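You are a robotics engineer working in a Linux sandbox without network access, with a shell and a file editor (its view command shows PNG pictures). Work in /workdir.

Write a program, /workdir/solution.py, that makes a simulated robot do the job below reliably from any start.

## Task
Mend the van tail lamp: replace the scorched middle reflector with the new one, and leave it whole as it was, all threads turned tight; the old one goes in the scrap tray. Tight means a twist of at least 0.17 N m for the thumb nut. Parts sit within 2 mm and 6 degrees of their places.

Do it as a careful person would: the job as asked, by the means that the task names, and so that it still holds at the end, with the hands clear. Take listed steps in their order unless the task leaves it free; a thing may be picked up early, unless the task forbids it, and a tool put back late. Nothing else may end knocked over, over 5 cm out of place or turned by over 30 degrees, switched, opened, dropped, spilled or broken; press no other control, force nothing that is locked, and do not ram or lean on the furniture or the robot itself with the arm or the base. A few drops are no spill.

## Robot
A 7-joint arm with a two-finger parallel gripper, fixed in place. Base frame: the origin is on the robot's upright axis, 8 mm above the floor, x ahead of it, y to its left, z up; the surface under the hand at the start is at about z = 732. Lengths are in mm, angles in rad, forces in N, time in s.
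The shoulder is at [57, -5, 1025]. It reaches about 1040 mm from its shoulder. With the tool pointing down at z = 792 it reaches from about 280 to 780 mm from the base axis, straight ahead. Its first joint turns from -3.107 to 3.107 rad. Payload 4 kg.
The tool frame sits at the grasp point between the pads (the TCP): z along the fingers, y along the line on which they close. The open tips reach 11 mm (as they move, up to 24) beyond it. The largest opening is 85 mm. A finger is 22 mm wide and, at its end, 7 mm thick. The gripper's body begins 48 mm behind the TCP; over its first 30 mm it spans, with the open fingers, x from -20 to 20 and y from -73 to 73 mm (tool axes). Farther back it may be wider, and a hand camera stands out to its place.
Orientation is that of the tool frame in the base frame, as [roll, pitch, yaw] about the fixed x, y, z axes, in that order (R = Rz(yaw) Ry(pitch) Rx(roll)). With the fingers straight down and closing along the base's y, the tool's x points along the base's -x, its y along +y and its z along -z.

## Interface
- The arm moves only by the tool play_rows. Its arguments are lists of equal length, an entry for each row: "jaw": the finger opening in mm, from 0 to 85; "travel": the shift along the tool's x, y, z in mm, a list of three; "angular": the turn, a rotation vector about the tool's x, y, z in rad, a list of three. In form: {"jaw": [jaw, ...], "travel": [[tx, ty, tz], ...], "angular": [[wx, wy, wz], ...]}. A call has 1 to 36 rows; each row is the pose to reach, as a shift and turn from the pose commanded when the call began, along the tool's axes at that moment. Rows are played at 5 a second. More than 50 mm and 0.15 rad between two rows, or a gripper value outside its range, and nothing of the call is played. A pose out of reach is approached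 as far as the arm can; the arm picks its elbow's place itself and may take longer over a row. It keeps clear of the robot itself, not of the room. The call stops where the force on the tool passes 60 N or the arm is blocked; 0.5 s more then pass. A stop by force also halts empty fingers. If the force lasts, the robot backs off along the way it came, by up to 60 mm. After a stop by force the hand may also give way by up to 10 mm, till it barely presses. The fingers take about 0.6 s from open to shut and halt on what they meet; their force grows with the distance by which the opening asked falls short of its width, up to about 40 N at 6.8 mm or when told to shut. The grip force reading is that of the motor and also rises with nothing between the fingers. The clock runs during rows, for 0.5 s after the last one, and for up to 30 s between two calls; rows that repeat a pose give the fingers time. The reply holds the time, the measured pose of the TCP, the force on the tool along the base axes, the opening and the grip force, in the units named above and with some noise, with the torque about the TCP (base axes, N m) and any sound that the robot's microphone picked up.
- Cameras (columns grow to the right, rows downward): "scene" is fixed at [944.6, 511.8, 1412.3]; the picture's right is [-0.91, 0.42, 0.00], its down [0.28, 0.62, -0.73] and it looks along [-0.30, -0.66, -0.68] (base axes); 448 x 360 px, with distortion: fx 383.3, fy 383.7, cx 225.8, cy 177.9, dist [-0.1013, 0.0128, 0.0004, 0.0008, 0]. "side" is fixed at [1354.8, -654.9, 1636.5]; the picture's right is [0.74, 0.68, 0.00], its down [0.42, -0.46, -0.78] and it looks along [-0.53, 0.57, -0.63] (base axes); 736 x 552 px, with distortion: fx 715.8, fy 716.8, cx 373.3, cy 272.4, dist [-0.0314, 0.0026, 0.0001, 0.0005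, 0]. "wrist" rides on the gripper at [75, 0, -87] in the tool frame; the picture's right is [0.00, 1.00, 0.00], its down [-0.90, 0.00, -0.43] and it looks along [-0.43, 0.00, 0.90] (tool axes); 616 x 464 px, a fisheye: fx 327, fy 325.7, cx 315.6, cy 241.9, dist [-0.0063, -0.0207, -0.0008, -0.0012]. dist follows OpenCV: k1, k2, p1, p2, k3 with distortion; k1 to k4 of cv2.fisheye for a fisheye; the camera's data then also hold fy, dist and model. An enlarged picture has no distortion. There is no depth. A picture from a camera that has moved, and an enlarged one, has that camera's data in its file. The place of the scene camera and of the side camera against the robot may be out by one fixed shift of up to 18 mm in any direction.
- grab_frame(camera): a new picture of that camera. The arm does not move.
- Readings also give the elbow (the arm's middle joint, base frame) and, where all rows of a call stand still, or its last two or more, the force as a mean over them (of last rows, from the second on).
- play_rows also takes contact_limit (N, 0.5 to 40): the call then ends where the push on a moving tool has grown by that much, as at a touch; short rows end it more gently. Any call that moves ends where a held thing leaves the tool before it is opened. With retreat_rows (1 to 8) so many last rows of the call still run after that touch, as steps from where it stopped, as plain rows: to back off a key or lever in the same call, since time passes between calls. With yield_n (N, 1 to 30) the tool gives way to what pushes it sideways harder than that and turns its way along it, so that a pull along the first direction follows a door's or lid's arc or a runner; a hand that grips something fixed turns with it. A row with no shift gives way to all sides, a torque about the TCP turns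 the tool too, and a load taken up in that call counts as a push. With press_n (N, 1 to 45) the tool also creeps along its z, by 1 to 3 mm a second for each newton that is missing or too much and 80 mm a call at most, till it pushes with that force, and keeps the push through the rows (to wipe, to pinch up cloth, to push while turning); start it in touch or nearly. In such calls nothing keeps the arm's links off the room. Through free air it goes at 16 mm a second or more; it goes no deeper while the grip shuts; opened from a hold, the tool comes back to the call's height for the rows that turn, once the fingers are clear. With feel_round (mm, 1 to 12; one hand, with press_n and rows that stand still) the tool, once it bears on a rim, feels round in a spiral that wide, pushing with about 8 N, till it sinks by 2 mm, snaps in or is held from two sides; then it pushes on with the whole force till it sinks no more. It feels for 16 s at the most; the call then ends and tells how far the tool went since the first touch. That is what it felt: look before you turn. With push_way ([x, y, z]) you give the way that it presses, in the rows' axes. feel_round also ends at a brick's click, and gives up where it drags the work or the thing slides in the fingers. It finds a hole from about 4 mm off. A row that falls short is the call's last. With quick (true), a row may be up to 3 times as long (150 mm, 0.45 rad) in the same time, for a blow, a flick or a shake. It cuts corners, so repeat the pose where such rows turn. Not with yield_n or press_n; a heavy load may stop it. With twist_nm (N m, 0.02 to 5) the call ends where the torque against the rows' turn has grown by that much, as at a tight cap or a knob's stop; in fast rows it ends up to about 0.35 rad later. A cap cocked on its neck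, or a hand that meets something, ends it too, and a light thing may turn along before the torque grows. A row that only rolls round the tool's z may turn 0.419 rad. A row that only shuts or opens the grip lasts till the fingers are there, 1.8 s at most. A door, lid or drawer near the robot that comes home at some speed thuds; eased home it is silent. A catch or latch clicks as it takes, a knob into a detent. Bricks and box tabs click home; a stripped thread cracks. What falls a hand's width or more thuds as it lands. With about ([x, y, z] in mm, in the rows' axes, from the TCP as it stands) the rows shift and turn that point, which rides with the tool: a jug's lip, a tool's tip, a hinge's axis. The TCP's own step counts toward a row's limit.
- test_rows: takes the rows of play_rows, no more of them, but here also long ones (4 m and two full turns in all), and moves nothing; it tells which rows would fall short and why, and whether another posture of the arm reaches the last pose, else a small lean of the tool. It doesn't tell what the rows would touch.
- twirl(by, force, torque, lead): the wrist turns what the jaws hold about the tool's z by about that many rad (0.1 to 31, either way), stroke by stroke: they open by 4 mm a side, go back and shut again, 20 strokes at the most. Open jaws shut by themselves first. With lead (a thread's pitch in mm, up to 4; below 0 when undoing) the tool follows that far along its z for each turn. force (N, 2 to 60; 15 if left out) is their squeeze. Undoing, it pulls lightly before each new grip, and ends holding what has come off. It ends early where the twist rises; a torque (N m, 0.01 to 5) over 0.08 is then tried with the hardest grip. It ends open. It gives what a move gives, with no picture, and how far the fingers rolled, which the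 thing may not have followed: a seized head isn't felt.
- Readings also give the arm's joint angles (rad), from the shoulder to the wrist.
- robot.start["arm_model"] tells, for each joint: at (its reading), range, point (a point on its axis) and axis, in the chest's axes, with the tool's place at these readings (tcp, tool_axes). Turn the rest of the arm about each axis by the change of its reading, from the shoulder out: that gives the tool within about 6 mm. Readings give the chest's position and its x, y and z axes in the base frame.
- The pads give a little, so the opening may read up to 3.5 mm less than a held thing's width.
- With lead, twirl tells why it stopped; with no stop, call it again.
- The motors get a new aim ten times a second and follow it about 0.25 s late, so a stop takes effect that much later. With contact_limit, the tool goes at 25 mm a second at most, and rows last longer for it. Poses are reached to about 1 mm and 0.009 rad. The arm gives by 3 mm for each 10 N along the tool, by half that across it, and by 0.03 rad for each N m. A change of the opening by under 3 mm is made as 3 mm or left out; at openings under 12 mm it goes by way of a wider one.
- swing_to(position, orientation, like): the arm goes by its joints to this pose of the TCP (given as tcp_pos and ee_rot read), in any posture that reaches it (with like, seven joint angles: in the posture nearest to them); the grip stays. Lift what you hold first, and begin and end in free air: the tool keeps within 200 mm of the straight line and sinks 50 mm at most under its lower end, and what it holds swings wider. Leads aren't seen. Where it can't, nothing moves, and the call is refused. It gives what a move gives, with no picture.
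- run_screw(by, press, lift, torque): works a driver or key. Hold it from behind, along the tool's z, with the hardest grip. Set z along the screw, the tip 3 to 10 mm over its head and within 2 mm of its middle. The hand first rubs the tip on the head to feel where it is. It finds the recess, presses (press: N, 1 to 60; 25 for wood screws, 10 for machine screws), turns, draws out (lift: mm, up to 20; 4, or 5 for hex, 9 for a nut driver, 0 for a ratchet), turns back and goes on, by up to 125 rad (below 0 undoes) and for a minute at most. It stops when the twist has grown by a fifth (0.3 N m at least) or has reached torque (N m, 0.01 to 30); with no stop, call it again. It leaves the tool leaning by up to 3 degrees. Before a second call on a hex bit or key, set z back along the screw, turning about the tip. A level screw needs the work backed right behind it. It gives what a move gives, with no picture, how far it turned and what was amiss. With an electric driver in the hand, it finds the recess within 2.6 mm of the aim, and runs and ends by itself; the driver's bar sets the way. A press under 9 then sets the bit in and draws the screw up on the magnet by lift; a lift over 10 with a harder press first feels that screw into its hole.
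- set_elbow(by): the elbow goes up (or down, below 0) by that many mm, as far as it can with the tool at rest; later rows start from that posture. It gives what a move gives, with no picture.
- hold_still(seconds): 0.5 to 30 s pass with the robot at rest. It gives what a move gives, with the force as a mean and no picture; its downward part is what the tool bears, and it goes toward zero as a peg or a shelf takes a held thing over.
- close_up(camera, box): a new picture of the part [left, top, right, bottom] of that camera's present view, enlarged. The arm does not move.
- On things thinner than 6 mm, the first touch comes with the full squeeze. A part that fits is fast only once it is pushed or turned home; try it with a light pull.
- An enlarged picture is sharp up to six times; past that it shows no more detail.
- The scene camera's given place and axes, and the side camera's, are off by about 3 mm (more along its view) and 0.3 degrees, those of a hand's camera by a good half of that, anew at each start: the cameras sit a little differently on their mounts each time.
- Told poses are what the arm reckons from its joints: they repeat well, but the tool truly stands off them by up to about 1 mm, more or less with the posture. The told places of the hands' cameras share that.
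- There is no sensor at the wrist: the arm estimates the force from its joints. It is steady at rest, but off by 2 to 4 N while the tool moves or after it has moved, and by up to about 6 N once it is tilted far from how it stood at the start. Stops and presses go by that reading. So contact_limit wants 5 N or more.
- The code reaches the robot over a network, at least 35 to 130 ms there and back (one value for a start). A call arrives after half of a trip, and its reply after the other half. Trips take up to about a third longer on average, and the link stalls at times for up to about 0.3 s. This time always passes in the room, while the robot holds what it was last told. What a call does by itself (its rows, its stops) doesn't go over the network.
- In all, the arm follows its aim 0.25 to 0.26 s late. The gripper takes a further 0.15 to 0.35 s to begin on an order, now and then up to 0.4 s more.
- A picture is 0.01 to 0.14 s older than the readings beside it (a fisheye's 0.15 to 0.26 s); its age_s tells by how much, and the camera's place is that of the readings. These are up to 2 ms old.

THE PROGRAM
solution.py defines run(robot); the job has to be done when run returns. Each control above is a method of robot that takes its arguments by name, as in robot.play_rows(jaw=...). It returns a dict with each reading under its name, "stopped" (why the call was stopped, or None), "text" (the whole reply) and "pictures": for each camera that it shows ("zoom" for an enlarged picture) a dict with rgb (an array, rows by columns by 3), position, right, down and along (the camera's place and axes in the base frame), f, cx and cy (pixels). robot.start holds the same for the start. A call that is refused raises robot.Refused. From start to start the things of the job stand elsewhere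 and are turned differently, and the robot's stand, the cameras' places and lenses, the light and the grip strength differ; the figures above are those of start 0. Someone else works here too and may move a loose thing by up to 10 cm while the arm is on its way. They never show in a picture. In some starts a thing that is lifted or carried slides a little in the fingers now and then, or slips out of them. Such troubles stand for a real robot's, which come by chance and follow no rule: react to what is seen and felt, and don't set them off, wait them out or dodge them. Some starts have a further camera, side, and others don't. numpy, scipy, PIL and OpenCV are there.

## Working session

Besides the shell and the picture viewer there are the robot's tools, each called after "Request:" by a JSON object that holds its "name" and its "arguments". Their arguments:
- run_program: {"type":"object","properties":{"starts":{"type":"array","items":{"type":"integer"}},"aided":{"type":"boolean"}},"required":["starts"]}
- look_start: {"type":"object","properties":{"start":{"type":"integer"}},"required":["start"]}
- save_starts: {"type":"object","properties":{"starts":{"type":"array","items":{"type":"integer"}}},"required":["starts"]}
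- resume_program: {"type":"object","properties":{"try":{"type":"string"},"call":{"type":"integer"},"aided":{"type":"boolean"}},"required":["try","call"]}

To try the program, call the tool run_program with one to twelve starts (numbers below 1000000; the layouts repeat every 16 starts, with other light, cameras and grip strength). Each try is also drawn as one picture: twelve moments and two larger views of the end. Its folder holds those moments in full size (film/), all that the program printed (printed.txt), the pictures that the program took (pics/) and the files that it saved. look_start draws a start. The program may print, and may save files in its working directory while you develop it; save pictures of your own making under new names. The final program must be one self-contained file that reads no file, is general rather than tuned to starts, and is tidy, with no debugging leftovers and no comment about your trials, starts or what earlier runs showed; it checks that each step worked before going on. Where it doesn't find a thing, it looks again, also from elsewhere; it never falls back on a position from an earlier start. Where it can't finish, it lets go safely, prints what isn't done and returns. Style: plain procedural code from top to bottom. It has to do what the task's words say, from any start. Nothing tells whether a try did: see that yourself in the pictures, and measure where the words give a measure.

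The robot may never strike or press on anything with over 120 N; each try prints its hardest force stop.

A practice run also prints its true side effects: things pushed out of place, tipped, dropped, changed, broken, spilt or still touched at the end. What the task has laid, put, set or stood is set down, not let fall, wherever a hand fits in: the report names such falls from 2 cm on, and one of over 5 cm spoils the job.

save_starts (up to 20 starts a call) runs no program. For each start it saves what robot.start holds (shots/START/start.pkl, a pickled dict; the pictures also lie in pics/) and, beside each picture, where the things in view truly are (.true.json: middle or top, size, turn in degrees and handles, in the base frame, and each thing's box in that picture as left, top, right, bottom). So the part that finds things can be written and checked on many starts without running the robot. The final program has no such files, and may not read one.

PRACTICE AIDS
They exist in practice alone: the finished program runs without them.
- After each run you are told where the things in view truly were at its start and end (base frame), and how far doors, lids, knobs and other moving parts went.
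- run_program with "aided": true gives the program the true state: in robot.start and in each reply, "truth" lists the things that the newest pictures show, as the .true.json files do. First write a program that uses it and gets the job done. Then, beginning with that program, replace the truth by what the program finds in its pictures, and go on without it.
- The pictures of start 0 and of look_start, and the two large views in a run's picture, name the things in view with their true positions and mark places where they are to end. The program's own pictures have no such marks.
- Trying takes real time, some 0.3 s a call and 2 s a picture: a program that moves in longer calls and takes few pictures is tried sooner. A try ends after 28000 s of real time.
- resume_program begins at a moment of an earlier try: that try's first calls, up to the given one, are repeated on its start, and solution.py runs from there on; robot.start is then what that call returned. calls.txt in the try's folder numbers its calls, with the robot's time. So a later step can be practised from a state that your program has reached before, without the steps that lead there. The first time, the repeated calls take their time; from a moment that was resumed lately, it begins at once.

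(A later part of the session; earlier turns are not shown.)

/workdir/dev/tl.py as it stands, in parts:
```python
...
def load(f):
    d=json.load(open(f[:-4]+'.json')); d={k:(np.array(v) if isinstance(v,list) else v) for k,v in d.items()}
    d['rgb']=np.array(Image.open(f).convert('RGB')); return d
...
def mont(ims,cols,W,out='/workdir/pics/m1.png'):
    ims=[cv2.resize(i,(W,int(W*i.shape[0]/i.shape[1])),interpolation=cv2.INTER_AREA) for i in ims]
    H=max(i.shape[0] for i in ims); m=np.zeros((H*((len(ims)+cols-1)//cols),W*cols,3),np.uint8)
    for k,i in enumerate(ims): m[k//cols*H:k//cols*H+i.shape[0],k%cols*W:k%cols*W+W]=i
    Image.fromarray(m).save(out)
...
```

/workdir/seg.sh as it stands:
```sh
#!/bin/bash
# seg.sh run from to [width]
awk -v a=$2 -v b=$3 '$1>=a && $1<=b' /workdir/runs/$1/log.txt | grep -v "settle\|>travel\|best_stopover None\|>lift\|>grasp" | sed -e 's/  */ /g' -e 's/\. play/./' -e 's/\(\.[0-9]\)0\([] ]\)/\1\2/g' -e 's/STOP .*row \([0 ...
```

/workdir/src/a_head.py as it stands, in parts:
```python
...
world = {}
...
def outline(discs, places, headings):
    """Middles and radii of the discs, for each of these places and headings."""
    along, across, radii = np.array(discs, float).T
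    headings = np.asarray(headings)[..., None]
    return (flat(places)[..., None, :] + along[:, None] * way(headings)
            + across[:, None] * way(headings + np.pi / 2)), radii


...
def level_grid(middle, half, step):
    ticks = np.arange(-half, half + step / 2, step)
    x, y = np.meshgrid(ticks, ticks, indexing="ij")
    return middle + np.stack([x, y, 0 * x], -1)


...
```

Request:
{"name": "run_program", "arguments": {"starts": [1,2,3,4,5,6,7,9,10,11,12,13], "aided": true}}

```text
start 1: the program ran to its end; ended at 1091 s after 591 calls; force stops 0; side effects: none; picture: runs/022_start1/film.png
truly, at the start (base frame, mm): reflector middle [745.0, 143.0, 744.0], turned 178.0 degrees; amber bulb hood middle [706.0, -36.0, 781.0], turned 88.0 degrees; lamp lens middle [704.0, -96.0, 783.0], turned 88.0 degrees; lamp lens middle [706.0, -36.0, 783.0], turned 88.0 degrees; lamp lens middle [708.0, 24.0, 783.0], turned 88.0 degrees; lamp bezel middle [706.0, -36.0, 774.0], turned 88.0 degrees; thumb nut middle [701.0, -158.0, 785.0], turned 88.0 degrees; thumb nut middle [711.0, 86.0, 785.0], turned 88.0 degrees; scorched middle reflector middle [706.0, -36.0, 766.0], turned 88.0 degrees; lamp scrap top [646.0, -304.0, 738.0], turned 88.0 degrees; parts box middle [298.0, -501.0, 784.0], turned 88.0 degrees; leaflet middle [403.0, -22.0, 867.0], turned 76.0 degrees; scrap tray middle [646.0, -304.0, 749.0], turned 88.0 degrees
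truly, at the end (base frame, mm): reflector middle [706.0, -36.0, 766.0], turned 74.0 degrees; amber bulb hood middle [706.0, -35.0, 781.0], turned 88.0 degrees; lamp lens middle [704.0, -96.0, 783.0], turned 88.0 degrees; lamp lens middle [706.0, -36.0, 783.0], turned 88.0 degrees; lamp lens middle [708.0, 24.0, 783.0], turned 88.0 degrees; lamp bezel middle [707.0, -35.0, 774.0], turned 88.0 degrees; thumb nut middle [701.0, -158.0, 785.0], turned 122.0 degrees; thumb nut middle [711.0, 86.0, 785.0], turned 109.0 degrees; scorched middle reflector middle [638.0, -299.0, 748.0], turned 178.0 degrees; lamp scrap top [646.0, -304.0, 738.0], turned 88.0 degrees; bulb holder middle [654.0, 217.0, 742.0], turned 87.0 degrees; leaflet middle [403.0, -22.0, 867.0], turned 76.0 degrees; scrap tray middle [646.0, -304.0, 749.0], turned 88.0 degrees

start 2: the program ran to its end; ended at 1181 s after 603 calls; force stops 0; side effects: none; picture: runs/022_start2/film.png
truly, at the start (base frame, mm): reflector middle [758.0, 216.0, 744.0], turned 169.0 degrees; amber bulb hood middle [724.0, -27.0, 780.0], turned 96.0 degrees; lamp lens middle [730.0, -86.0, 782.0], turned 96.0 degrees; lamp lens middle [724.0, -27.0, 782.0], turned 96.0 degrees; lamp lens middle [717.0, 33.0, 782.0], turned 96.0 degrees; lamp bezel middle [724.0, -27.0, 773.0], turned 96.0 degrees; thumb nut middle [736.0, -148.0, 785.0], turned 96.0 degrees; thumb nut middle [711.0, 95.0, 785.0], turned 96.0 degrees; scorched middle reflector middle [724.0, -27.0, 766.0], turned 96.0 degrees; lamp scrap top [702.0, -300.0, 738.0], turned 96.0 degrees; spray can middle [281.0, 460.0, 834.0], turned 96.0 degrees; bulb holder middle [638.0, 216.0, 742.0], turned 96.0 degrees
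truly, at the end (base frame, mm): reflector middle [724.0, -27.0, 766.0], turned 67.0 degrees; amber bulb hood middle [724.0, -27.0, 780.0], turned 96.0 degrees; lamp lens middle [730.0, -86.0, 782.0], turned 96.0 degrees; lamp lens middle [723.0, -27.0, 782.0], turned 95.0 degrees; lamp lens middle [717.0, 33.0, 782.0], turned 96.0 degrees; lamp bezel middle [724.0, -26.0, 773.0], turned 96.0 degrees; thumb nut middle [736.0, -148.0, 785.0], turned 124.0 degrees; thumb nut middle [711.0, 95.0, 785.0], turned 117.0 degrees; scorched middle reflector middle [693.0, -296.0, 748.0], turned -174.0 degrees; lamp scrap top [702.0, -300.0, 738.0], turned 96.0 degrees; scrap tray middle [702.0, -300.0, 749.0], turned 96.0 degrees; leaflet middle [396.0, -78.0, 866.0], turned 92.0 degrees; bulb holder middle [638.0, 216.0, 742.0], turned 96.0 degrees

start 3: the program ran to its end; ended at 1134 s after 641 calls; force stops 0; side effects: none; picture: runs/022_start3/film.png
truly, at the start (base frame, mm): reflector middle [755.0, 171.0, 749.0], turned -172.0 degrees; amber bulb hood middle [709.0, -65.0, 785.0], turned 85.0 degrees; lamp lens middle [703.0, -125.0, 787.0], turned 85.0 degrees; lamp lens middle [709.0, -65.0, 787.0], turned 85.0 degrees; lamp lens middle [714.0, -5.0, 787.0], turned 85.0 degrees; lamp bezel middle [708.0, -65.0, 778.0], turned 85.0 degrees; thumb nut middle [697.0, -187.0, 790.0], turned 85.0 degrees; thumb nut middle [720.0, 56.0, 790.0], turned 85.0 degrees; scorched middle reflector middle [709.0, -65.0, 771.0], turned 85.0 degrees; lamp scrap top [634.0, -329.0, 743.0], turned 85.0 degrees; leaflet middle [453.0, 60.0, 872.0], turned 101.0 degrees; bulb holder middle [672.0, 189.0, 747.0], turned 85.0 degrees
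truly, at the end (base frame, mm): reflector middle [709.0, -65.0, 771.0], turned 78.0 degrees; amber bulb hood middle [708.0, -65.0, 785.0], turned 85.0 degrees; lamp lens middle [703.0, -125.0, 787.0], turned 85.0 degrees; lamp lens middle [709.0, -65.0, 787.0], turned 85.0 degrees; lamp lens middle [714.0, -6.0, 787.0], turned 85.0 degrees; lamp bezel middle [708.0, -66.0, 778.0], turned 85.0 degrees; thumb nut middle [697.0, -187.0, 790.0], turned 121.0 degrees; thumb nut middle [720.0, 56.0, 790.0], turned 106.0 degrees; scorched middle reflector middle [625.0, -324.0, 753.0], turned 174.0 degrees; lamp scrap top [634.0, -329.0, 743.0], turned 85.0 degrees; bulb holder middle [672.0, 189.0, 747.0], turned 85.0 degrees; leaflet middle [453.0, 60.0, 872.0], turned 101.0 degrees; scrap tray middle [634.0, -329.0, 754.0], turned 85.0 degrees
The bezel has to be taken again: it doesn't go into its place.

start 4: the program ran to its end; ended at 1053 s after 579 calls; force stops 0; side effects: none; picture: runs/022_start4/film.png
truly, at the start (base frame, mm): reflector middle [875.0, -23.0, 754.0], turned 85.0 degrees; amber bulb hood middle [743.0, -38.0, 791.0], turned 84.0 degrees; lamp lens middle [737.0, -98.0, 793.0], turned 84.0 degrees; lamp lens middle [743.0, -38.0, 793.0], turned 84.0 degrees; lamp lens middle [748.0, 21.0, 793.0], turned 84.0 degrees; lamp bezel middle [742.0, -39.0, 784.0], turned 84.0 degrees; thumb nut middle [731.0, -160.0, 795.0], turned 84.0 degrees; thumb nut middle [754.0, 83.0, 795.0], turned 84.0 degrees; scorched middle reflector middle [743.0, -38.0, 776.0], turned 84.0 degrees; lamp scrap top [667.0, -302.0, 748.0], turned 84.0 degrees; spray can middle [406.0, 527.0, 844.0], turned 84.0 degrees; leaflet middle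 [427.0, -33.0, 877.0], turned 79.0 degrees; bulb holder middle [707.0, 216.0, 752.0], turned 84.0 degrees
truly, at the end (base frame, mm): reflector middle [743.0, -38.0, 776.0], turned 164.0 degrees; amber bulb hood middle [743.0, -39.0, 791.0], turned 84.0 degrees; lamp lens middle [737.0, -98.0, 793.0], turned 84.0 degrees; lamp lens middle [743.0, -38.0, 793.0], turned 85.0 degrees; lamp lens middle [748.0, 21.0, 793.0], turned 84.0 degrees; lamp bezel middle [743.0, -38.0, 784.0], turned 84.0 degrees; thumb nut middle [731.0, -160.0, 795.0], turned 122.0 degrees; thumb nut middle [754.0, 83.0, 795.0], turned 107.0 degrees; scorched middle reflector middle [657.0, -298.0, 758.0], turned -15.0 degrees; lamp scrap top [667.0, -302.0, 748.0], turned 84.0 degrees; bulb holder middle [707.0, 216.0, 752.0], turned 84.0 degrees; leaflet middle [427.0, -33.0, 877.0], turned 79.0 degrees; scrap tray middle [667.0, -302.0, 759.0], turned 84.0 degrees

start 5: the program ran to its end; ended at 1154 s after 596 calls; force stops 0; side effects: none; picture: runs/022_start5/film.png
truly, at the start (base frame, mm): reflector middle [860.0, 163.0, 758.0], turned -135.0 degrees; amber bulb hood middle [730.0, 60.0, 794.0], turned 95.0 degrees; lamp lens middle [735.0, 0.0, 796.0], turned 95.0 degrees; lamp lens middle [730.0, 60.0, 796.0], turned 95.0 degrees; lamp lens middle [724.0, 119.0, 796.0], turned 95.0 degrees; lamp bezel middle [730.0, 60.0, 787.0], turned 95.0 degrees; thumb nut middle [741.0, -62.0, 799.0], turned 95.0 degrees; thumb nut middle [719.0, 181.0, 799.0], turned 95.0 degrees; scorched middle reflector middle [730.0, 60.0, 780.0], turned 95.0 degrees; lamp scrap top [704.0, -214.0, 751.0], turned 95.0 degrees; parts box middle [384.0, -453.0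, 797.0], turned 95.0 degrees; leaflet middle [441.0, 26.0, 880.0], turned 95.0 degrees; scrap tray middle [704.0, -214.0, 762.0], turned 95.0 degrees
truly, at the end (base frame, mm): reflector middle [730.0, 59.0, 780.0], turned 129.0 degrees; amber bulb hood middle [730.0, 60.0, 794.0], turned 95.0 degrees; lamp lens middle [735.0, 0.0, 796.0], turned 95.0 degrees; lamp lens middle [730.0, 59.0, 796.0], turned 95.0 degrees; lamp lens middle [724.0, 119.0, 796.0], turned 95.0 degrees; lamp bezel middle [730.0, 59.0, 787.0], turned 95.0 degrees; thumb nut middle [741.0, -62.0, 799.0], turned 117.0 degrees; thumb nut middle [719.0, 181.0, 799.0], turned 125.0 degrees; scorched middle reflector middle [695.0, -210.0, 762.0], turned -175.0 degrees; lamp scrap top [704.0, -214.0, 751.0], turned 95.0 degrees; scrap tray middle [704.0, -214.0, 762.0], turned 95.0 degrees; leaflet middle [441.0, 26.0, 880.0], turned 95.0 degrees; bulb holder middle [647.0, 303.0, 755.0], turned 95.0 degrees

start 6: the program ran to its end; ended at 1119 s after 596 calls; force stops 0; side effects: none; picture: runs/022_start6/film.png
truly, at the start (base frame, mm): reflector middle [722.0, 332.0, 746.0], turned -111.0 degrees; amber bulb hood middle [712.0, 104.0, 782.0], turned 95.0 degrees; lamp lens middle [717.0, 44.0, 784.0], turned 95.0 degrees; lamp lens middle [712.0, 104.0, 784.0], turned 95.0 degrees; lamp lens middle [706.0, 164.0, 784.0], turned 95.0 degrees; lamp bezel middle [711.0, 104.0, 776.0], turned 95.0 degrees; thumb nut middle [723.0, -17.0, 787.0], turned 95.0 degrees; thumb nut middle [700.0, 226.0, 787.0], turned 95.0 degrees; scorched middle reflector middle [712.0, 104.0, 768.0], turned 95.0 degrees; lamp scrap top [687.0, -169.0, 740.0], turned 95.0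 degrees; parts box middle [369.0, -411.0, 786.0], turned 95.0 degrees; leaflet middle [405.0, 50.0, 869.0], turned 105.0 degrees
truly, at the end (base frame, mm): reflector middle [712.0, 104.0, 768.0], turned -43.0 degrees; amber bulb hood middle [711.0, 103.0, 782.0], turned 21.0 degrees; lamp lens middle [717.0, 44.0, 784.0], turned 95.0 degrees; lamp lens middle [711.0, 104.0, 784.0], turned 96.0 degrees; lamp lens middle [706.0, 164.0, 784.0], turned 95.0 degrees; lamp bezel middle [712.0, 104.0, 776.0], turned 96.0 degrees; thumb nut middle [723.0, -17.0, 787.0], turned 118.0 degrees; thumb nut middle [700.0, 226.0, 787.0], turned 134.0 degrees; scorched middle reflector middle [676.0, -167.0, 750.0], turned 6.0 degrees; lamp scrap top [687.0, -169.0, 740.0], turned 95.0 degrees; scrap tray middle [687.0, -169.0, 751.0], turned 95.0 degrees; leaflet middle [405.0, 50.0, 869.0], turned 105.0 degrees; bulb holder middle [628.0, 347.0, 744.0], turned 95.0 degrees

start 7: the program ran to its end; ended at 1135 s after 604 calls; force stops 0; side effects: none; picture: runs/022_start7/film.png
truly, at the start (base frame, mm): reflector middle [879.0, 71.0, 759.0], turned -83.0 degrees; amber bulb hood middle [708.0, -155.0, 795.0], turned 85.0 degrees; lamp lens middle [703.0, -215.0, 797.0], turned 85.0 degrees; lamp lens middle [708.0, -155.0, 797.0], turned 85.0 degrees; lamp lens middle [714.0, -95.0, 797.0], turned 85.0 degrees; lamp bezel middle [708.0, -155.0, 788.0], turned 85.0 degrees; thumb nut middle [697.0, -276.0, 800.0], turned 85.0 degrees; thumb nut middle [720.0, -34.0, 800.0], turned 85.0 degrees; scorched middle reflector middle [708.0, -155.0, 781.0], turned 85.0 degrees; lamp scrap top [633.0, -419.0, 753.0], turned 85.0 degrees; parts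 box middle [275.0, -596.0, 799.0], turned 85.0 degrees; leaflet middle [355.0, -20.0, 882.0], turned 83.0 degrees; scrap tray middle [633.0, -419.0, 764.0], turned 85.0 degrees
truly, at the end (base frame, mm): reflector middle [709.0, -155.0, 781.0], turned -176.0 degrees; amber bulb hood middle [709.0, -155.0, 795.0], turned 84.0 degrees; lamp lens middle [703.0, -215.0, 797.0], turned 85.0 degrees; lamp lens middle [709.0, -155.0, 797.0], turned 84.0 degrees; lamp lens middle [714.0, -95.0, 797.0], turned 85.0 degrees; lamp bezel middle [709.0, -155.0, 788.0], turned 85.0 degrees; thumb nut middle [697.0, -276.0, 800.0], turned 118.0 degrees; thumb nut middle [720.0, -34.0, 800.0], turned 17.0 degrees; scorched middle reflector middle [625.0, -412.0, 763.0], turned 168.0 degrees; lamp scrap top [633.0, -419.0, 753.0], turned 85.0 degrees; bulb holder middle [672.0, 99.0, 757.0], turned 84.0 degrees; leaflet middle [355.0, -20.0, 882.0], turned 83.0 degrees; scrap tray middle [633.0, -419.0, 764.0], turned 85.0 degrees

start 9: the program ran to its end; ended at 1132 s after 650 calls; force stops 0; side effects: none; picture: runs/022_start9/film.png
truly, at the start (base frame, mm): reflector middle [797.0, -100.0, 741.0], turned 72.0 degrees; amber bulb hood middle [698.0, -79.0, 777.0], turned 86.0 degrees; lamp lens middle [694.0, -139.0, 779.0], turned 86.0 degrees; lamp lens middle [698.0, -79.0, 779.0], turned 86.0 degrees; lamp lens middle [702.0, -19.0, 779.0], turned 86.0 degrees; lamp bezel middle [698.0, -79.0, 770.0], turned 86.0 degrees; thumb nut middle [689.0, -201.0, 782.0], turned 86.0 degrees; thumb nut middle [707.0, 43.0, 782.0], turned 86.0 degrees; scorched middle reflector middle [698.0, -79.0, 763.0], turned 86.0 degrees; lamp scrap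 top [629.0, -345.0, 735.0], turned 86.0 degrees; leaflet middle [457.0, -47.0, 863.0], turned 92.0 degrees; scrap tray middle [629.0, -345.0, 746.0], turned 86.0 degrees
truly, at the end (base frame, mm): reflector middle [698.0, -79.0, 763.0], turned -10.0 degrees; amber bulb hood middle [698.0, -79.0, 777.0], turned 91.0 degrees; lamp lens middle [694.0, -139.0, 779.0], turned 86.0 degrees; lamp lens middle [698.0, -78.0, 779.0], turned 86.0 degrees; lamp lens middle [703.0, -19.0, 779.0], turned 86.0 degrees; lamp bezel middle [698.0, -79.0, 770.0], turned 86.0 degrees; thumb nut middle [689.0, -201.0, 782.0], turned 130.0 degrees; thumb nut middle [707.0, 43.0, 782.0], turned 109.0 degrees; scorched middle reflector middle [621.0, -339.0, 745.0], turned 176.0 degrees; lamp scrap top [629.0, -345.0, 735.0], turned 86.0 degrees; bulb holder middle [655.0, 174.0, 739.0], turned 85.0 degrees; leaflet middle [457.0, -47.0, 863.0], turned 92.0 degrees; scrap tray middle [629.0, -345.0, 746.0], turned 86.0 degrees
The bezel has to be taken again: it slipped out of the fingers.
The bezel has to be taken again: it doesn't go into its place.

start 10: the program ran to its end; ended at 794 s after 505 calls; force stops 0; side effects: none; picture: runs/022_start10/film.png
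truly, at the start (base frame, mm): reflector middle [853.0, 68.0, 752.0], turned 122.0 degrees; amber bulb hood middle [747.0, -59.0, 789.0], turned 90.0 degrees; lamp lens middle [747.0, -119.0, 791.0], turned 90.0 degrees; lamp lens middle [747.0, -59.0, 791.0], turned 90.0 degrees; lamp lens middle [748.0, 1.0, 791.0], turned 90.0 degrees; lamp bezel middle [747.0, -59.0, 782.0], turned 90.0 degrees; thumb nut middle [746.0, -181.0, 793.0], turned 90.0 degrees; thumb nut middle [748.0, 63.0, 793.0], turned 90.0 degrees; scorched middle reflector middle [747.0, -59.0, 774.0], turned 90.0 degrees; lamp scrap top [695.0, -329.0, 746.0], turned 90.0 degrees; leaflet middle [511.0, 31.0, 875.0], turned 98.0 degrees
truly, at the end (base frame, mm): reflector middle [747.0, -58.0, 774.0], turned 24.0 degrees; amber bulb hood middle [747.0, -59.0, 789.0], turned 84.0 degrees; lamp lens middle [747.0, -118.0, 791.0], turned 90.0 degrees; lamp lens middle [747.0, -58.0, 791.0], turned 90.0 degrees; lamp lens middle [748.0, 2.0, 791.0], turned 90.0 degrees; lamp bezel middle [747.0, -57.0, 804.0], turned 90.0 degrees; thumb nut middle [628.0, -227.0, 749.0], turned -37.0 degrees; thumb nut middle [667.0, 61.0, 749.0], turned -8.0 degrees; scorched middle reflector middle [687.0, -324.0, 756.0], turned -179.0 degrees; lamp scrap top [695.0, -329.0, 746.0], turned 90.0 degrees; bulb holder middle [688.0, 191.0, 750.0], turned 89.0 degrees; leaflet middle [497.0, 27.0, 875.0], turned 99.0 degrees
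The bezel has to be taken again: it doesn't go into its place.
^^^^^
  File "solution.py", line 1281, in g
    try: r=fn(*a,**k)
           ~~^^^^^^^^
  File "solution.py", line 1000, in persist
    return step(name, *details)
  File "solution.py", line 1130, in put_on
    fetch(name)
    ~~~~~^^^^^^
  File "solution.py", line 1114, in fetch
    thing = locate(name)
  File "solution.py", line 1281, in g
    try: r=fn(*a,**k)
           ~~^^^^^^^^
  File "solution.py", line 875, in locate
    search_part(name)
    ~~~~~~~~~~~^^^^^^
  File "solution.py", line 1281, in g
    try: r=fn(*a,**k)
           ~~^^^^^^^^
  File "solution.py", line 832, in search_part
    raise Trouble("the %s is not in sight" % name)
<run_path>.Trouble: the bezel is not in sight

start 11: the program ran to its end; ended at 978 s after 538 calls; force stops 0; side effects: none; picture: runs/022_start11/film.png
truly, at the start (base frame, mm): reflector middle [299.0, -513.0, 758.0], turned -6.0 degrees; amber bulb hood middle [429.0, -499.0, 795.0], turned -129.0 degrees; lamp lens middle [467.0, -453.0, 797.0], turned -129.0 degrees; lamp lens middle [429.0, -499.0, 797.0], turned -129.0 degrees; lamp lens middle [390.0, -545.0, 797.0], turned -129.0 degrees; lamp bezel middle [429.0, -499.0, 788.0], turned -129.0 degrees; thumb nut middle [506.0, -405.0, 799.0], turned -129.0 degrees; thumb nut middle [351.0, -593.0, 799.0], turned -129.0 degrees; scorched middle reflector middle [429.0, -499.0, 780.0], turned -129.0 degrees; lamp scrap top [639.0, -322.0, 752.0], turned -129.0 degrees
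truly, at the end (base frame, mm): reflector middle [429.0, -500.0, 780.0], turned -115.0 degrees; amber bulb hood middle [429.0, -500.0, 795.0], turned -129.0 degrees; lamp lens middle [467.0, -453.0, 797.0], turned -129.0 degrees; lamp lens middle [428.0, -499.0, 797.0], turned -129.0 degrees; lamp lens middle [391.0, -545.0, 797.0], turned -129.0 degrees; lamp bezel middle [428.0, -499.0, 788.0], turned -129.0 degrees; thumb nut middle [506.0, -405.0, 799.0], turned -111.0 degrees; thumb nut middle [351.0, -593.0, 799.0], turned -84.0 degrees; scorched middle reflector middle [630.0, -317.0, 762.0], turned -44.0 degrees; lamp scrap top [639.0, -322.0, 752.0], turned -129.0 degrees; scrap tray middle [639.0, -322.0, 763.0], turned -129.0 degrees; leaflet middle [635.0, -634.0, 881.0], turned -121.0 degrees; bulb holder middle [316.0, -729.0, 756.0], turned -129.0 degrees

start 12: the program ran to its end; ended at 1112 s after 597 calls; force stops 0; side effects: none; picture: runs/022_start12/film.png
truly, at the start (base frame, mm): reflector middle [800.0, 311.0, 751.0], turned 115.0 degrees; amber bulb hood middle [752.0, 101.0, 788.0], turned 95.0 degrees; lamp lens middle [757.0, 42.0, 790.0], turned 95.0 degrees; lamp lens middle [752.0, 101.0, 790.0], turned 95.0 degrees; lamp lens middle [747.0, 161.0, 790.0], turned 95.0 degrees; lamp bezel middle [751.0, 101.0, 781.0], turned 95.0 degrees; thumb nut middle [762.0, -20.0, 792.0], turned 95.0 degrees; thumb nut middle [741.0, 223.0, 792.0], turned 95.0 degrees; scorched middle reflector middle [752.0, 101.0, 773.0], turned 95.0 degrees; lamp scrap top [724.0, -172.0, 745.0], turned 95.0 degrees; leaflet middle [418.0, -39.0, 874.0], turned 88.0 degrees; parts box middle [403.0, -409.0, 791.0], turned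 95.0 degrees; scrap tray middle [724.0, -172.0, 756.0], turned 95.0 degrees
truly, at the end (base frame, mm): reflector middle [752.0, 102.0, 773.0], turned -165.0 degrees; amber bulb hood middle [752.0, 101.0, 788.0], turned 95.0 degrees; lamp lens middle [757.0, 42.0, 790.0], turned 95.0 degrees; lamp lens middle [752.0, 102.0, 790.0], turned 95.0 degrees; lamp lens middle [747.0, 161.0, 790.0], turned 95.0 degrees; lamp bezel middle [752.0, 101.0, 781.0], turned 95.0 degrees; thumb nut middle [762.0, -20.0, 792.0], turned 120.0 degrees; thumb nut middle [741.0, 223.0, 792.0], turned 125.0 degrees; scorched middle reflector middle [714.0, -170.0, 755.0], turned 5.0 degrees; lamp scrap top [724.0, -172.0, 745.0], turned 95.0 degrees; scrap tray middle [724.0, -172.0, 756.0], turned 95.0 degrees; leaflet middle [418.0, -39.0, 874.0], turned 88.0 degrees; bulb holder middle [671.0, 346.0, 749.0], turned 95.0 degrees
The new reflector has to be taken again: the fingers are 0 mm apart.

start 13: the program ran to its end; ended at 1151 s after 613 calls; force stops 0; side effects: none; picture: runs/022_start13/film.png
truly, at the start (base frame, mm): reflector middle [887.0, 3.0, 758.0], turned -103.0 degrees; amber bulb hood middle [742.0, -57.0, 795.0], turned 92.0 degrees; lamp lens middle [744.0, -117.0, 797.0], turned 92.0 degrees; lamp lens middle [742.0, -57.0, 797.0], turned 92.0 degrees; lamp lens middle [739.0, 3.0, 797.0], turned 92.0 degrees; lamp bezel middle [741.0, -57.0, 788.0], turned 92.0 degrees; thumb nut middle [746.0, -179.0, 799.0], turned 92.0 degrees; thumb nut middle [737.0, 65.0, 799.0], turned 92.0 degrees; scorched middle reflector middle [742.0, -57.0, 780.0], turned 92.0 degrees; lamp scrap top [701.0, -329.0, 752.0], turned 92.0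 degrees; leaflet middle [490.0, -50.0, 881.0], turned 102.0 degrees; parts box middle [369.0, -551.0, 798.0], turned 92.0 degrees; scrap tray middle [701.0, -329.0, 763.0], turned 92.0 degrees
truly, at the end (base frame, mm): reflector middle [742.0, -58.0, 780.0], turned 165.0 degrees; amber bulb hood middle [742.0, -57.0, 795.0], turned 86.0 degrees; lamp lens middle [744.0, -118.0, 797.0], turned 93.0 degrees; lamp lens middle [741.0, -58.0, 797.0], turned 92.0 degrees; lamp lens middle [739.0, 3.0, 797.0], turned 92.0 degrees; lamp bezel middle [741.0, -58.0, 788.0], turned 92.0 degrees; thumb nut middle [746.0, -179.0, 799.0], turned 115.0 degrees; thumb nut middle [737.0, 65.0, 799.0], turned 128.0 degrees; scorched middle reflector middle [695.0, -325.0, 762.0], turned 152.0 degrees; lamp scrap top [701.0, -329.0, 752.0], turned 92.0 degrees; scrap tray middle [701.0, -329.0, 763.0], turned 92.0 degrees; leaflet middle [490.0, -50.0, 881.0], turned 102.0 degrees; bulb holder middle [672.0, 190.0, 756.0], turned 92.0 degrees
```

```bash
cd /workdir; cp solution.py dev/v1.py; for s in 3 9 10 12; do echo == $s; grep -n '!' runs/022_start$s/log.txt | sed 's/  */ /g' | cut -c1-100; done; grep "TRUTH leaflet" runs/022_start10/log.txt; grep "TRUTH reflector" runs/022_start12/log.txt| sed 's/  */ /g'; grep -h HEARD runs/022*/log.txt | sed 's/.*HEARD//' | cut -c1-40 | sort | uniq -c
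```

```text
== 3
804: 471 731 !lower Lost("it doesn't go into its place")
== 9
779: 449 710 !settle Lost('it slipped out of the fingers')
780: 449 710 !lower Lost('it slipped out of the fingers')
863: 486 752 !lower Lost("it doesn't go into its place")
== 10
844: 480 764 !lower Lost("it doesn't go into its place")
876: 505 793 !search_part Trouble('the bezel is not in sight')
877: 505 793 !locate Trouble('the bezel is not in sight')
878: 505 793 !persist Trouble('the bezel is not in sight')
== 12
482: 274 521 !grasp Lost('the fingers are 0 mm apart')
   1     0 TRUTH leaflet (511.0 31.0 135.0) yaw 98.00 tilt 0
 192   405   TRUTH leaflet (503.0 29.0 132.6) yaw 99.00 tilt 0
 195   409   TRUTH leaflet (497.0 27.0 132.6) yaw 99.00 tilt 0
 1 0 TRUTH reflector (800.0 311.0 11.0) yaw 115.00 tilt 0
 273 520 TRUTH reflector (845.0 230.0 9.3) yaw 116.00 tilt 0
 302 550 TRUTH reflector (845.0 230.0 35.3) yaw 116.00 tilt 0
 303 551 TRUTH reflector (845.0 229.0 81.3) yaw 116.00 tilt 0
 304 553 TRUTH reflector (583.0 373.0 81.3) yaw 116.00 tilt 0
 305 556 TRUTH reflector (583.0 374.0 26.3) yaw 116.00 tilt 0
 307 560 TRUTH reflector (584.0 374.0 9.3) yaw 116.00 tilt 0
 321 576 TRUTH reflector (585.0 374.0 36.3) yaw 116.00 tilt 0
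 322 577 TRUTH reflector (584.0 374.0 84.3) yaw 116.00 tilt 0
 323 580 TRUTH reflector (751.0 102.0 84.3) yaw -166.00 tilt 0
 324 582 TRUTH reflector (751.0 102.0 48.3) yaw -165.00 tilt 0
 327 586 TRUTH reflector (751.0 102.0 31.3) yaw -165.00 tilt 0
     12  pop 
     12  snap 
```

```bash
cd /workdir && ./seg.sh 022_start12 266 276 130; echo; ./seg.sh 022_start10 188 196 130; echo; ./seg.sh 022_start9 442 456 135 | grep -v "lamp lens\|thumb"
```

```text
 266 512 <parking_place [(583.3 365.3 0.0) 3.54]
 266 512 >locate new reflector
 267 514 . 7 (794.7 307.7 108.4) e (0.5 -0.1 0.4) h-2.747/0.319 F [2.2 1.5 0.1] Mz -0.06 w 54.4 g 0.1 j7 -0.02 
 268 515 . 4 (793.9 307.9 75.0) e (-0.3 0.1 0.0) h-2.747/0.321 F [0.52 1.13 0.66] Mz -0.1 w 54.4 g 0.1 j7 -0.02 
 269 515 =match_rings [(800.2 310.4 0.0) 0.4] err reflector [ 0.2 -0.6]
 269 515 <locate (800.2 310.4 0.0)h3.54
 270 516 . 1 (797.7 309.9 62.4) e (-0.5 0.3 0.6) h-2.747/0.319 F [0.6 0.6 -1.4] Mz -0.12 w 54.4 g 0.1 j7 -0.02 
 271 517 . 1 (798.3 309.4 61.0) e (-0.3 0.0 -0.3) h-2.747/0.319 F [1.0 0.6 -0.8] Mz -0.02 w 54.4 g 0.0 j7 -0.02 
 272 518 . 1 (797.9 309.8 61.8) e (-0.6 0.2 -0.2) h-2.747/0.321 F [1.0 0.5 -1.2] Mz -0.14 w 54.4 g 0.1 j7 -0.02 
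 273 520 . 6 conta=8 (798.1 309.6 35.3) e (-0.4 -0.0 -0.7) h-2.747/0.319 F [1.1 1.0 -0.1] Mz -0.14 w 54.4 g 0.1 j7 -0.03 
 273 520 TRUTH reflector (845.0 230.0 9.3) yaw 116.0 tilt 0
 274 521 . 1 (798.2 309.7 35.6) e (-0.3 0.1 -0.4) h-2.747/0.319 F [1.06 1.02 -0.16] Mz -0.11 w 0.0 g 40.7 j7 -0.03 
 274 521 !grasp Lost('the fingers are 0 mm apart')
 275 523 . 1 (798.6 309.3 35.6) e (0.1 -0.3 -0.4) h-2.747/0.319 F [1.05 1.02 -0.48] Mz -0.19 w 54.7 g 0.1 j7 -0.02 
 276 524 . 3 (798.2 309.3 66.1) e (-0.3 -0.3 0.1) h-2.747/0.319 F [1.1 0.5 -0.2] Mz -0.19 w 54.7 g 0.0 j7 -0.02 
 276 524 >locate new reflector

 188 396 . 1 (747.5 -58.7 62.8) e (0.5 0.5 0.1) h1.564/0.003 F [1.08 -0.46 0.28] Mz 0.04 w 46.4 g 43.8 j7 -1.52 
 189 398 . 6 conta=9 (747.5 -58.8 85.9) e (0.5 0.4 0.2) h1.564/0.005 F [1.0 0.8 -1.6] Mz -0.05 w 46.4 g 43.9 j7 -1.52 
 189 398 TRUTH lamp lens (748.0 -59.0 71.6) yaw 90.0 tilt 0
 190 399 . 2 (747.2 -59.0 107.9) e (0.2 0.2 -0.1) h1.564/0.005 F [0.4 0.6 -1.2] Mz -0.13 w 46.4 g 43.8 j7 -1.52 
 190 399 TRUTH lamp lens (747.0 -119.0 48.6) yaw 90.0 tilt 0
 190 399 TRUTH lamp lens (747.0 -59.0 93.6) yaw 90.0 tilt 0
 190 399 TRUTH lamp lens (748.0 1.0 48.6) yaw 90.0 tilt 0
 191 402 . 11 (611.4 93.2 108.5) e (0.6 0.3 0.5) h3.135/0.003 F [1.0 -0.8 0.3] Mz -0.04 w 46.4 g 43.8 j7 -0.45 
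 191 402 TRUTH lamp lens (612.0 93.0 94.6) yaw 180.0 tilt 0
 191 402 >lower LENS (610.8 92.9 0.0) h3.134/0.000
 192 405 . 13 conta=8 (610.4 93.7 45.1) e (-0.4 0.8 0.1) h3.133/0.003 F [2.0 0.6 2.7] Mz 0.06 w 46.4 g 43.4 j7 -0.47 
 192 405 TRUTH lamp lens (747.0 -119.0 48.6) yaw 90.0 tilt 0
 192 405 TRUTH lamp lens (612.0 94.0 31.6) yaw 179.0 tilt 5
 192 405 TRUTH lamp lens (748.0 1.0 48.6) yaw 90.0 tilt 0
 192 405 TRUTH leaflet (503.0 29.0 132.6) yaw 99.0 tilt 0
 193 406 . 1 (611.4 92.3 44.4) e (0.2 0.0 -0.5) h3.133/0.003 F [0.3 0.2 1.2] Mz -0.03 w 46.4 g 43.3 j7 -0.47 
 194 407 . 1 (610.6 92.9 45.7) e (-0.2 0.1 0.3) h3.133/0.003 F [0.7 -0.2 0.5] Mz -0.03 w 46.4 g 44.0 j7 -0.47 
 195 409 . 10 conta=6.0 (610.0 93.3 32.4) e (-0.8 0.5 7.0) h3.135/0.002 F [0.3 0.6 1.2] Mz -0.01 w 46.4 g 43.3 j7 -0.49 STOP9 the 
 195 409 TRUTH lamp lens (611.0 93.0 17.6) yaw 180.0 tilt 3
 195 409 TRUTH leaflet (497.0 27.0 132.6) yaw 99.0 tilt 0
 196 410 . 1 (611.0 92.6 32.0) e (0.2 -0.2 -0.4) h3.135/0.002 F [0.07 0.61 0.95] Mz 0.01 w 62.1 g 0.1 j7 -0.49 
 196 410 TRUTH lamp lens (747.0 -119.0 48.6) yaw 90.0 tilt 0

 442 704 . 1 (697.8 -78.3 83.6) e (4.8 -0.3 4.5) h1.502/0.004 F [0.6 1.0 4.6] Mz -0.11 w 57.6 g 43.8 j7 -1.54 
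 443 704 . 1 (697.0 -78.4 83.7) e (4.5 -0.4 5.7) h1.504/0.003 F [-0.4 1.3 6.5] Mz -0.02 w 57.6 g 43.3 j7 -1.54 
 444 706 . 17 conta=6.0 (696.4 -78.6 83.5) e (3.9 -0.6 38.5) h1.502/0.004 F [-0.4 0.0 -1.0] Mz -0.04 w 57.6 g 43.5 j7 -1.54 STOP4 the f
 444 706 TRUTH lamp bezel (696.0 -77.0 62.1) yaw 86.0 tilt 0
 445 707 . 2 conta=8 (699.6 -78.7 83.6) e (0.5 -0.3 1.3) h1.503/0.007 F [-5.9 0.1 2.6] Mz -0.21 w 57.6 g 42.6 j7 -1.54 
 446 708 . 1 (699.7 -78.8 83.6) e (1.0 -0.6 2.4) h1.503/0.006 F [-6.0 -1.4 5.3] Mz 0.01 w 57.6 g 42.7 j7 -1.54 
 447 708 . 1 (700.2 -78.8 83.3) e (1.9 -0.9 3.1) h1.507/0.003 F [-5.6 -0.6 4.8] Mz 0.02 w 57.6 g 43.3 j7 -1.53 
 448 709 . 1 (700.1 -78.8 83.3) e (2.7 -1.2 3.9) h1.505/0.006 F [-5.4 -1.6 5.6] Mz 0.24 w 57.6 g 43.6 j7 -1.53 
 449 710 . 1 (701.9 -77.8 88.4) e (5.3 -0.5 9.8) h1.498/0.004 F [-4.3 -0.8 6.3] Mz -0.04 w 0.0 g 35.3 j7 -1.54 STOP1 the held thing lef
 449 710 TRUTH lamp bezel (698.0 -79.0 39.1) yaw 86.0 tilt 0
 449 710 !lower Lost('it slipped out of the fingers')
 450 712 . 1 (701.8 -77.6 88.1) e (-0.1 0.2 -0.3) h1.498/0.005 F [-2.19 -1.0 -1.25] Mz 0.01 w 74.2 g 0.0 j7 -1.54 
 451 713 . 3 (700.6 -77.8 111.9) e (-1.3 -0.0 -6.5) h1.498/0.004 F [-1.8 -0.4 -1.4] Mz -0.22 w 74.2 g 0.0 j7 -1.53 
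 451 713 >locate bezel
 452 714 . 3 (697.8 -78.1 104.8) e (-0.3 0.3 -3.2) h1.498/0.005 F [-2.3 -0.32 -1.97] Mz 0.04 w 74.2 g 0.0 j7 -1.53 
 454 714 <locate (698.5 -77.2 35.0)h1.50
 455 716 . 1 (698.2 -77.3 79.9) e (-0.3 -0.1 -1.4) h1.498/0.004 F [-1.2 -1.3 -0.6] Mz -0.04 w 74.2 g 0.0 j7 -1.53 
 456 716 . 1 (698.3 -77.3 80.9) e (-0.4 -0.1 -1.5) h1.498/0.004 F [-0.6 -0.8 0.0] Mz -0.08 w 74.2 g 0.0 j7 -1.53 
```

```bash
cd /workdir && ./seg.sh 022_start9 420 442 135 | grep -v "lamp lens\|thumb"; echo; ./seg.sh 022_start10 432 458 125 | grep -v "TRUTH lamp lens\|thumb"; cat > dev/t6.py <<'EOF'
exec(open('/workdir/dev/tl.py').read())
ims=[]
for run in sys.argv[1:]:
    st,_=pickle.load(open(f'runs/{run}/states.pkl','rb')); ks=sorted(st)
    a,w,mid,t=pickle.loads(st[ks[min(6,len(ks)-1)]]); world.update(w); world['grid']=level_grid(mid,640,4)
    im=np.zeros(world['grid'].shape,np.uint8)+255; im[world['taken']<0]=150; im[world['tall']<0]=60
    im=cv2.resize(im,None,fx=2,fy=2,interpolation=0)
    for n,v in t.items():
        for m,r in zip(*outline(globals()[v['part']]['discs'],v['place'],v['heading'])): cv2.circle(im,tuple(int(v) for v in ((m-world['grid'][0,0])/2)[1::-1]),int(r/2),(255,0,0),1)
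    ims.append(im)
mont(ims,3,500)
EOF
python3 dev/t6.py 022_start{10,9,13,3,6,11}
```

```text
 420 676 . 1 (489.3 -384.6 47.2) e (-0.1 0.2 0.4) h2.255/0.001 F [-1.5 -1.6 0.1] Mz -0.07 w 73.9 g 0.0 j7 -0.33 
 421 677 . 1 (489.5 -384.5 46.0) e (0.1 -0.1 -0.0) h2.255/0.002 F [-1.6 -1.0 -1.4] Mz -0.01 w 73.9 g 0.0 j7 -0.33 
 422 678 . 1 (489.0 -383.7 46.0) e (-0.2 0.5 -0.3) h2.255/0.002 F [-2.1 -1.5 -1.4] Mz 0.0 w 73.9 g 0.0 j7 -0.33 
 423 679 . 1 (489.1 -384.2 46.3) e (-0.3 0.4 -0.2) h2.255/0.002 F [-1.0 -0.6 -0.5] Mz 0.04 w 73.9 g 0.0 j7 -0.33 
 424 680 . 6 conta=8 (489.3 -384.0 20.0) e (-0.1 0.6 -0.5) h2.255/0.003 F [-0.6 -0.3 0.1] Mz 0.12 w 73.9 g 0.1 j7 -0.34 
 425 682 . 1 (489.2 -384.1 20.6) e (-0.2 0.5 0.1) h2.255/0.001 F [-0.72 -0.45 0.25] Mz 0.12 w 57.9 g 45.8 j7 -0.34 
 426 685 . 9 conta=9 (489.6 -384.1 56.2) e (0.2 0.5 -0.3) h2.255/0.001 F [-1.5 -0.5 -2.5] Mz -0.19 w 57.9 g 45.8 j7 -0.33 
 426 685 TRUTH lamp bezel (489.0 -384.0 40.1) yaw 130.0 tilt 0
 427 686 . 3 (489.7 -384.3 108.7) e (0.3 0.3 0.7) h2.255/0.001 F [-1.0 -1.3 -3.1] Mz -0.14 w 57.6 g 46.1 j7 -0.3 
 427 686 TRUTH lamp bezel (489.0 -384.0 92.1) yaw 130.0 tilt 0
 427 686 =best_stopover [(593.8 -431.5 108.0) 1.5] 
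 428 688 . 6 (594.7 -430.8 107.9) e (0.9 0.7 -0.1) h1.503/0.004 F [-1.1 -1.2 -1.3] Mz -0.1 w 57.6 g 45.9 j7 -0.98 
 428 688 TRUTH lamp bezel (594.0 -431.0 92.1) yaw 87.0 tilt 0
 429 691 . 12 (698.0 -78.3 107.8) e (-0.1 0.1 -0.2) h1.501/0.004 F [-1.9 -1.7 -2.7] Mz 0.02 w 57.6 g 44.1 j7 -1.54 
 429 691 TRUTH lamp bezel (698.0 -78.0 86.1) yaw 86.0 tilt 0
 429 691 >lower BEZEL (698.1 -78.4 35.0) h1.501/0.000
 430 693 . 6 conta=8 (698.5 -77.6 87.6) e (0.4 0.8 5.3) h1.503/0.001 F [-1.6 -1.1 -1.4] Mz 0.03 w 57.6 g 44.2 j7 -1.54 STOP6 the force 
 430 693 TRUTH lamp bezel (699.0 -76.0 66.1) yaw 86.0 tilt 0
 431 694 . 2 conta=8 (698.8 -78.0 87.6) e (0.7 1.4 5.3) h1.503/0.004 F [-2.6 1.0 5.2] Mz -0.05 w 57.6 g 43.2 j7 -1.54 
 432 695 . 3 (697.6 -78.5 87.2) e (-0.5 0.9 -0.4) h1.503/0.002 F [-1.8 -0.4 -1.9] Mz -0.08 w 57.6 g 43.6 j7 -1.54 
 433 696 . 2 conta=8 (699.1 -77.5 83.9) e (0.9 -0.1 1.6) h1.503/0.003 F [-1.6 0.7 2.3] Mz -0.02 w 57.6 g 43.7 j7 -1.54 
 433 696 TRUTH lamp bezel (699.0 -76.0 62.1) yaw 86.0 tilt 0
 434 697 . 1 (698.7 -77.4 83.9) e (1.3 -0.2 2.9) h1.503/0.004 F [-1.0 0.6 3.4] Mz -0.09 w 57.6 g 44.1 j7 -1.54 
 435 698 . 1 (698.6 -77.3 83.9) e (1.6 -0.1 4.2) h1.503/0.006 F [-1.0 0.2 4.6] Mz -0.05 w 57.6 g 43.6 j7 -1.54 
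 436 698 . 1 (698.7 -77.4 83.8) e (2.0 -0.2 5.4) h1.503/0.003 F [-1.5 0.8 6.3] Mz -0.05 w 57.6 g 43.9 j7 -1.54 
 437 699 . 1 (698.6 -77.4 83.8) e (2.3 -0.2 6.6) h1.503/0.003 F [-1.0 1.1 6.9] Mz -0.05 w 57.6 g 43.8 j7 -1.54 
 438 700 . 17 conta=6.0 (698.4 -77.5 83.8) e (2.1 -0.3 39.6) h1.503/0.003 F [-1.5 0.6 -0.3] Mz -0.01 w 57.6 g 43.7 j7 -1.54 STOP4 the f
 439 701 . 1 conta=8 (699.2 -78.4 83.6) e (2.1 -0.1 1.3) h1.503/0.015 F [-3.1 1.6 3.2] Mz -0.05 w 57.6 g 43.9 j7 -1.54 
 440 702 . 1 (699.2 -78.6 83.6) e (3.7 -0.4 2.4) h1.504/0.004 F [-1.5 0.9 2.0] Mz -0.07 w 57.6 g 43.3 j7 -1.54 
 441 703 . 1 (698.1 -78.2 83.7) e (4.3 -0.2 3.5) h1.502/0.003 F [-0.7 1.2 3.8] Mz -0.12 w 57.6 g 43.8 j7 -1.54 
 442 704 . 1 (697.8 -78.3 83.6) e (4.8 -0.3 4.5) h1.502/0.004 F [0.6 1.0 4.6] Mz -0.11 w 57.6 g 43.8 j7 -1.54 

 432 706 . 10 conta=6.0 (746.8 -58.7 63.4) e (0.2 0.4 6.6) h1.564/0.004 F [0.5 -0.2 2.5] Mz -0.03 w 46.4 g 43.1 j7 -1.45 STOP
 433 708 . 1 (746.8 -58.7 63.3) e (0.2 0.4 -0.1) h1.564/0.002 F [0.51 -0.21 2.26] Mz -0.04 w 62.1 g 0.1 j7 -1.45 
 434 709 . 3 (746.4 -59.0 93.3) e (-0.2 0.1 -0.1) h1.564/0.004 F [0.9 0.8 0.8] Mz -0.18 w 62.1 g 0.2 j7 -1.45 
 434 709 >is_at lens (746.8 -59.1 32.0) 1.50
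 435 710 . 3 (747.2 -59.2 108.1) e (0.4 -0.1 0.1) h1.564/0.004 F [-0.02 1.19 0.58] Mz -0.12 w 62.1 g 0.1 j7 -1.45 
 436 710 =match_rings [(746.6 -59.5 32.0) 0.41] err lamp lens [-0.4 0.5]
 436 710 <is_at True
 436 710 >persist put_on bezel
 436 710 >locate bezel
 436 710 =best_stopover [(730.8 -195.1 108.0) 1.56] 
 437 712 . 5 (730.7 -195.3 107.2) e (-0.1 -0.2 -0.8) h1.564/0.003 F [0.7 1.3 0.1] Mz -0.09 w 62.1 g 0.1 j7 -1.26 
 438 714 . 7 (554.4 -331.5 108.1) e (-0.4 -0.4 0.1) h1.562/0.005 F [0.9 1.0 0.9] Mz -0.02 w 74.0 g 0.1 j7 -0.92 
 439 715 . 3 (554.9 -331.1 108.1) e (0.1 -0.0 0.1) h1.564/0.003 F [0.88 0.77 0.71] Mz -0.03 w 74.0 g 0.1 j7 -0.92 
 440 715 =match_rings [(554.8 -390.6 0.0) 0.31] err lamp bezel [ -1.2 -59.6]
 441 715 =match_rings [(555.3 -272.2 0.0) 0.35] err lamp bezel [-0.7 58.8]
 441 715 <locate (555.1 -331.4 0.0)h1.57
 442 716 . 2 (555.4 -331.6 46.1) e (0.3 -0.2 -0.2) h1.564/0.003 F [0.3 -0.2 1.3] Mz -0.14 w 74.0 g 0.0 j7 -0.91 
 443 717 . 1 (555.2 -331.5 46.5) e (0.4 -0.2 0.1) h1.564/0.003 F [0.3 -0.2 0.9] Mz -0.12 w 74.0 g 0.0 j7 -0.91 
 444 719 . 6 conta=8 (555.0 -331.4 20.1) e (0.2 -0.1 -0.3) h1.564/0.003 F [0.6 0.6 0.7] Mz -0.08 w 74.0 g 0.1 j7 -0.92 
 445 721 . 1 (555.1 -331.4 20.9) e (0.3 -0.1 0.5) h1.564/0.003 F [0.5 0.38 0.4] Mz -0.07 w 57.6 g 43.4 j7 -0.92 
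 446 723 . 9 conta=9 (554.9 -330.8 57.0) e (0.1 0.5 0.6) h1.564/0.003 F [0.5 0.6 -1.7] Mz -0.12 w 57.6 g 44.1 j7 -0.92 
 446 723 TRUTH lamp bezel (555.0 -330.0 40.6) yaw 90.0 tilt 0
 447 724 . 3 (554.9 -330.9 108.6) e (0.1 0.4 0.6) h1.564/0.003 F [-0.1 0.9 -2.1] Mz 0.02 w 57.6 g 44.1 j7 -0.92 
 447 724 TRUTH lamp bezel (555.0 -330.0 92.6) yaw 90.0 tilt 0
 447 724 =best_stopover [(650.8 -355.2 108.0) 1.56] 
 448 726 . 4 (650.9 -355.0 107.5) e (0.1 0.2 -0.5) h1.564/0.002 F [-1.0 0.3 0.2] Mz -0.05 w 57.6 g 43.3 j7 -0.99 
 448 726 TRUTH lamp bezel (651.0 -354.0 91.6) yaw 90.0 tilt 0
 449 728 . 10 (746.8 -59.0 107.7) e (-0.0 0.1 -0.3) h1.564/0.005 F [0.0 0.5 -0.4] Mz -0.1 w 57.6 g 43.8 j7 -1.45 
 449 728 TRUTH lamp bezel (747.0 -58.0 91.6) yaw 90.0 tilt 0
 449 728 >lower BEZEL (746.8 -59.1 35.0) h1.563/0.000
 450 730 . 6 conta=8 (746.6 -58.6 81.6) e (-0.2 0.5 -0.7) h1.564/0.003 F [0.0 -0.1 1.0] Mz 0.03 w 57.6 g 43.4 j7 -1.44 
 450 730 TRUTH lamp bezel (747.0 -58.0 65.6) yaw 90.0 tilt 0
 451 731 . 1 (746.8 -58.8 82.9) e (-0.2 0.6 0.1) h1.564/0.002 F [0.0 0.1 0.8] Mz -0.02 w 57.6 g 43.4 j7 -1.44 
 452 734 . 17 conta=6.0 (747.5 -59.3 63.5) e (0.5 0.1 13.7) h1.564/0.007 F [-0.3 0.5 1.7] Mz 0.01 w 57.6 g 43.3 j7 -1.44 STOP
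 452 734 TRUTH lamp bezel (748.0 -58.0 47.6) yaw 90.0 tilt 1
 453 736 . 4 conta=8 (746.6 -60.0 82.5) e (-0.2 0.1 0.2) h1.564/0.005 F [-0.3 1.6 -0.8] Mz -0.26 w 57.6 g 43.8 j7 -1.44 
 454 736 . 1 (746.8 -60.1 82.3) e (-0.2 0.0 0.2) h1.564/0.007 F [-0.2 1.6 -0.5] Mz -0.18 w 57.6 g 43.4 j7 -1.43 
 455 737 . 1 (747.1 -59.7 82.5) e (0.1 0.4 0.4) h1.564/0.004 F [-0.4 2.1 -0.1] Mz -0.05 w 57.6 g 43.4 j7 -1.44 
 456 738 . 1 (747.1 -59.9 81.8) e (0.3 0.5 -0.1) h1.564/0.003 F [-0.1 1.9 -0.4] Mz -0.02 w 57.6 g 43.7 j7 -1.44 
 457 741 . 17 conta=6.0 (747.5 -59.9 63.8) e (0.7 0.5 14.9) h1.562/0.003 F [0.5 1.7 1.9] Mz 0.0 w 57.6 g 43.7 j7 -1.44 STOP13
 458 742 . 4 conta=8 (746.8 -57.6 81.5) e (-0.0 0.5 -0.8) h1.564/0.003 F [1.1 1.2 -1.6] Mz -0.24 w 57.6 g 43.8 j7 -1.44 
```

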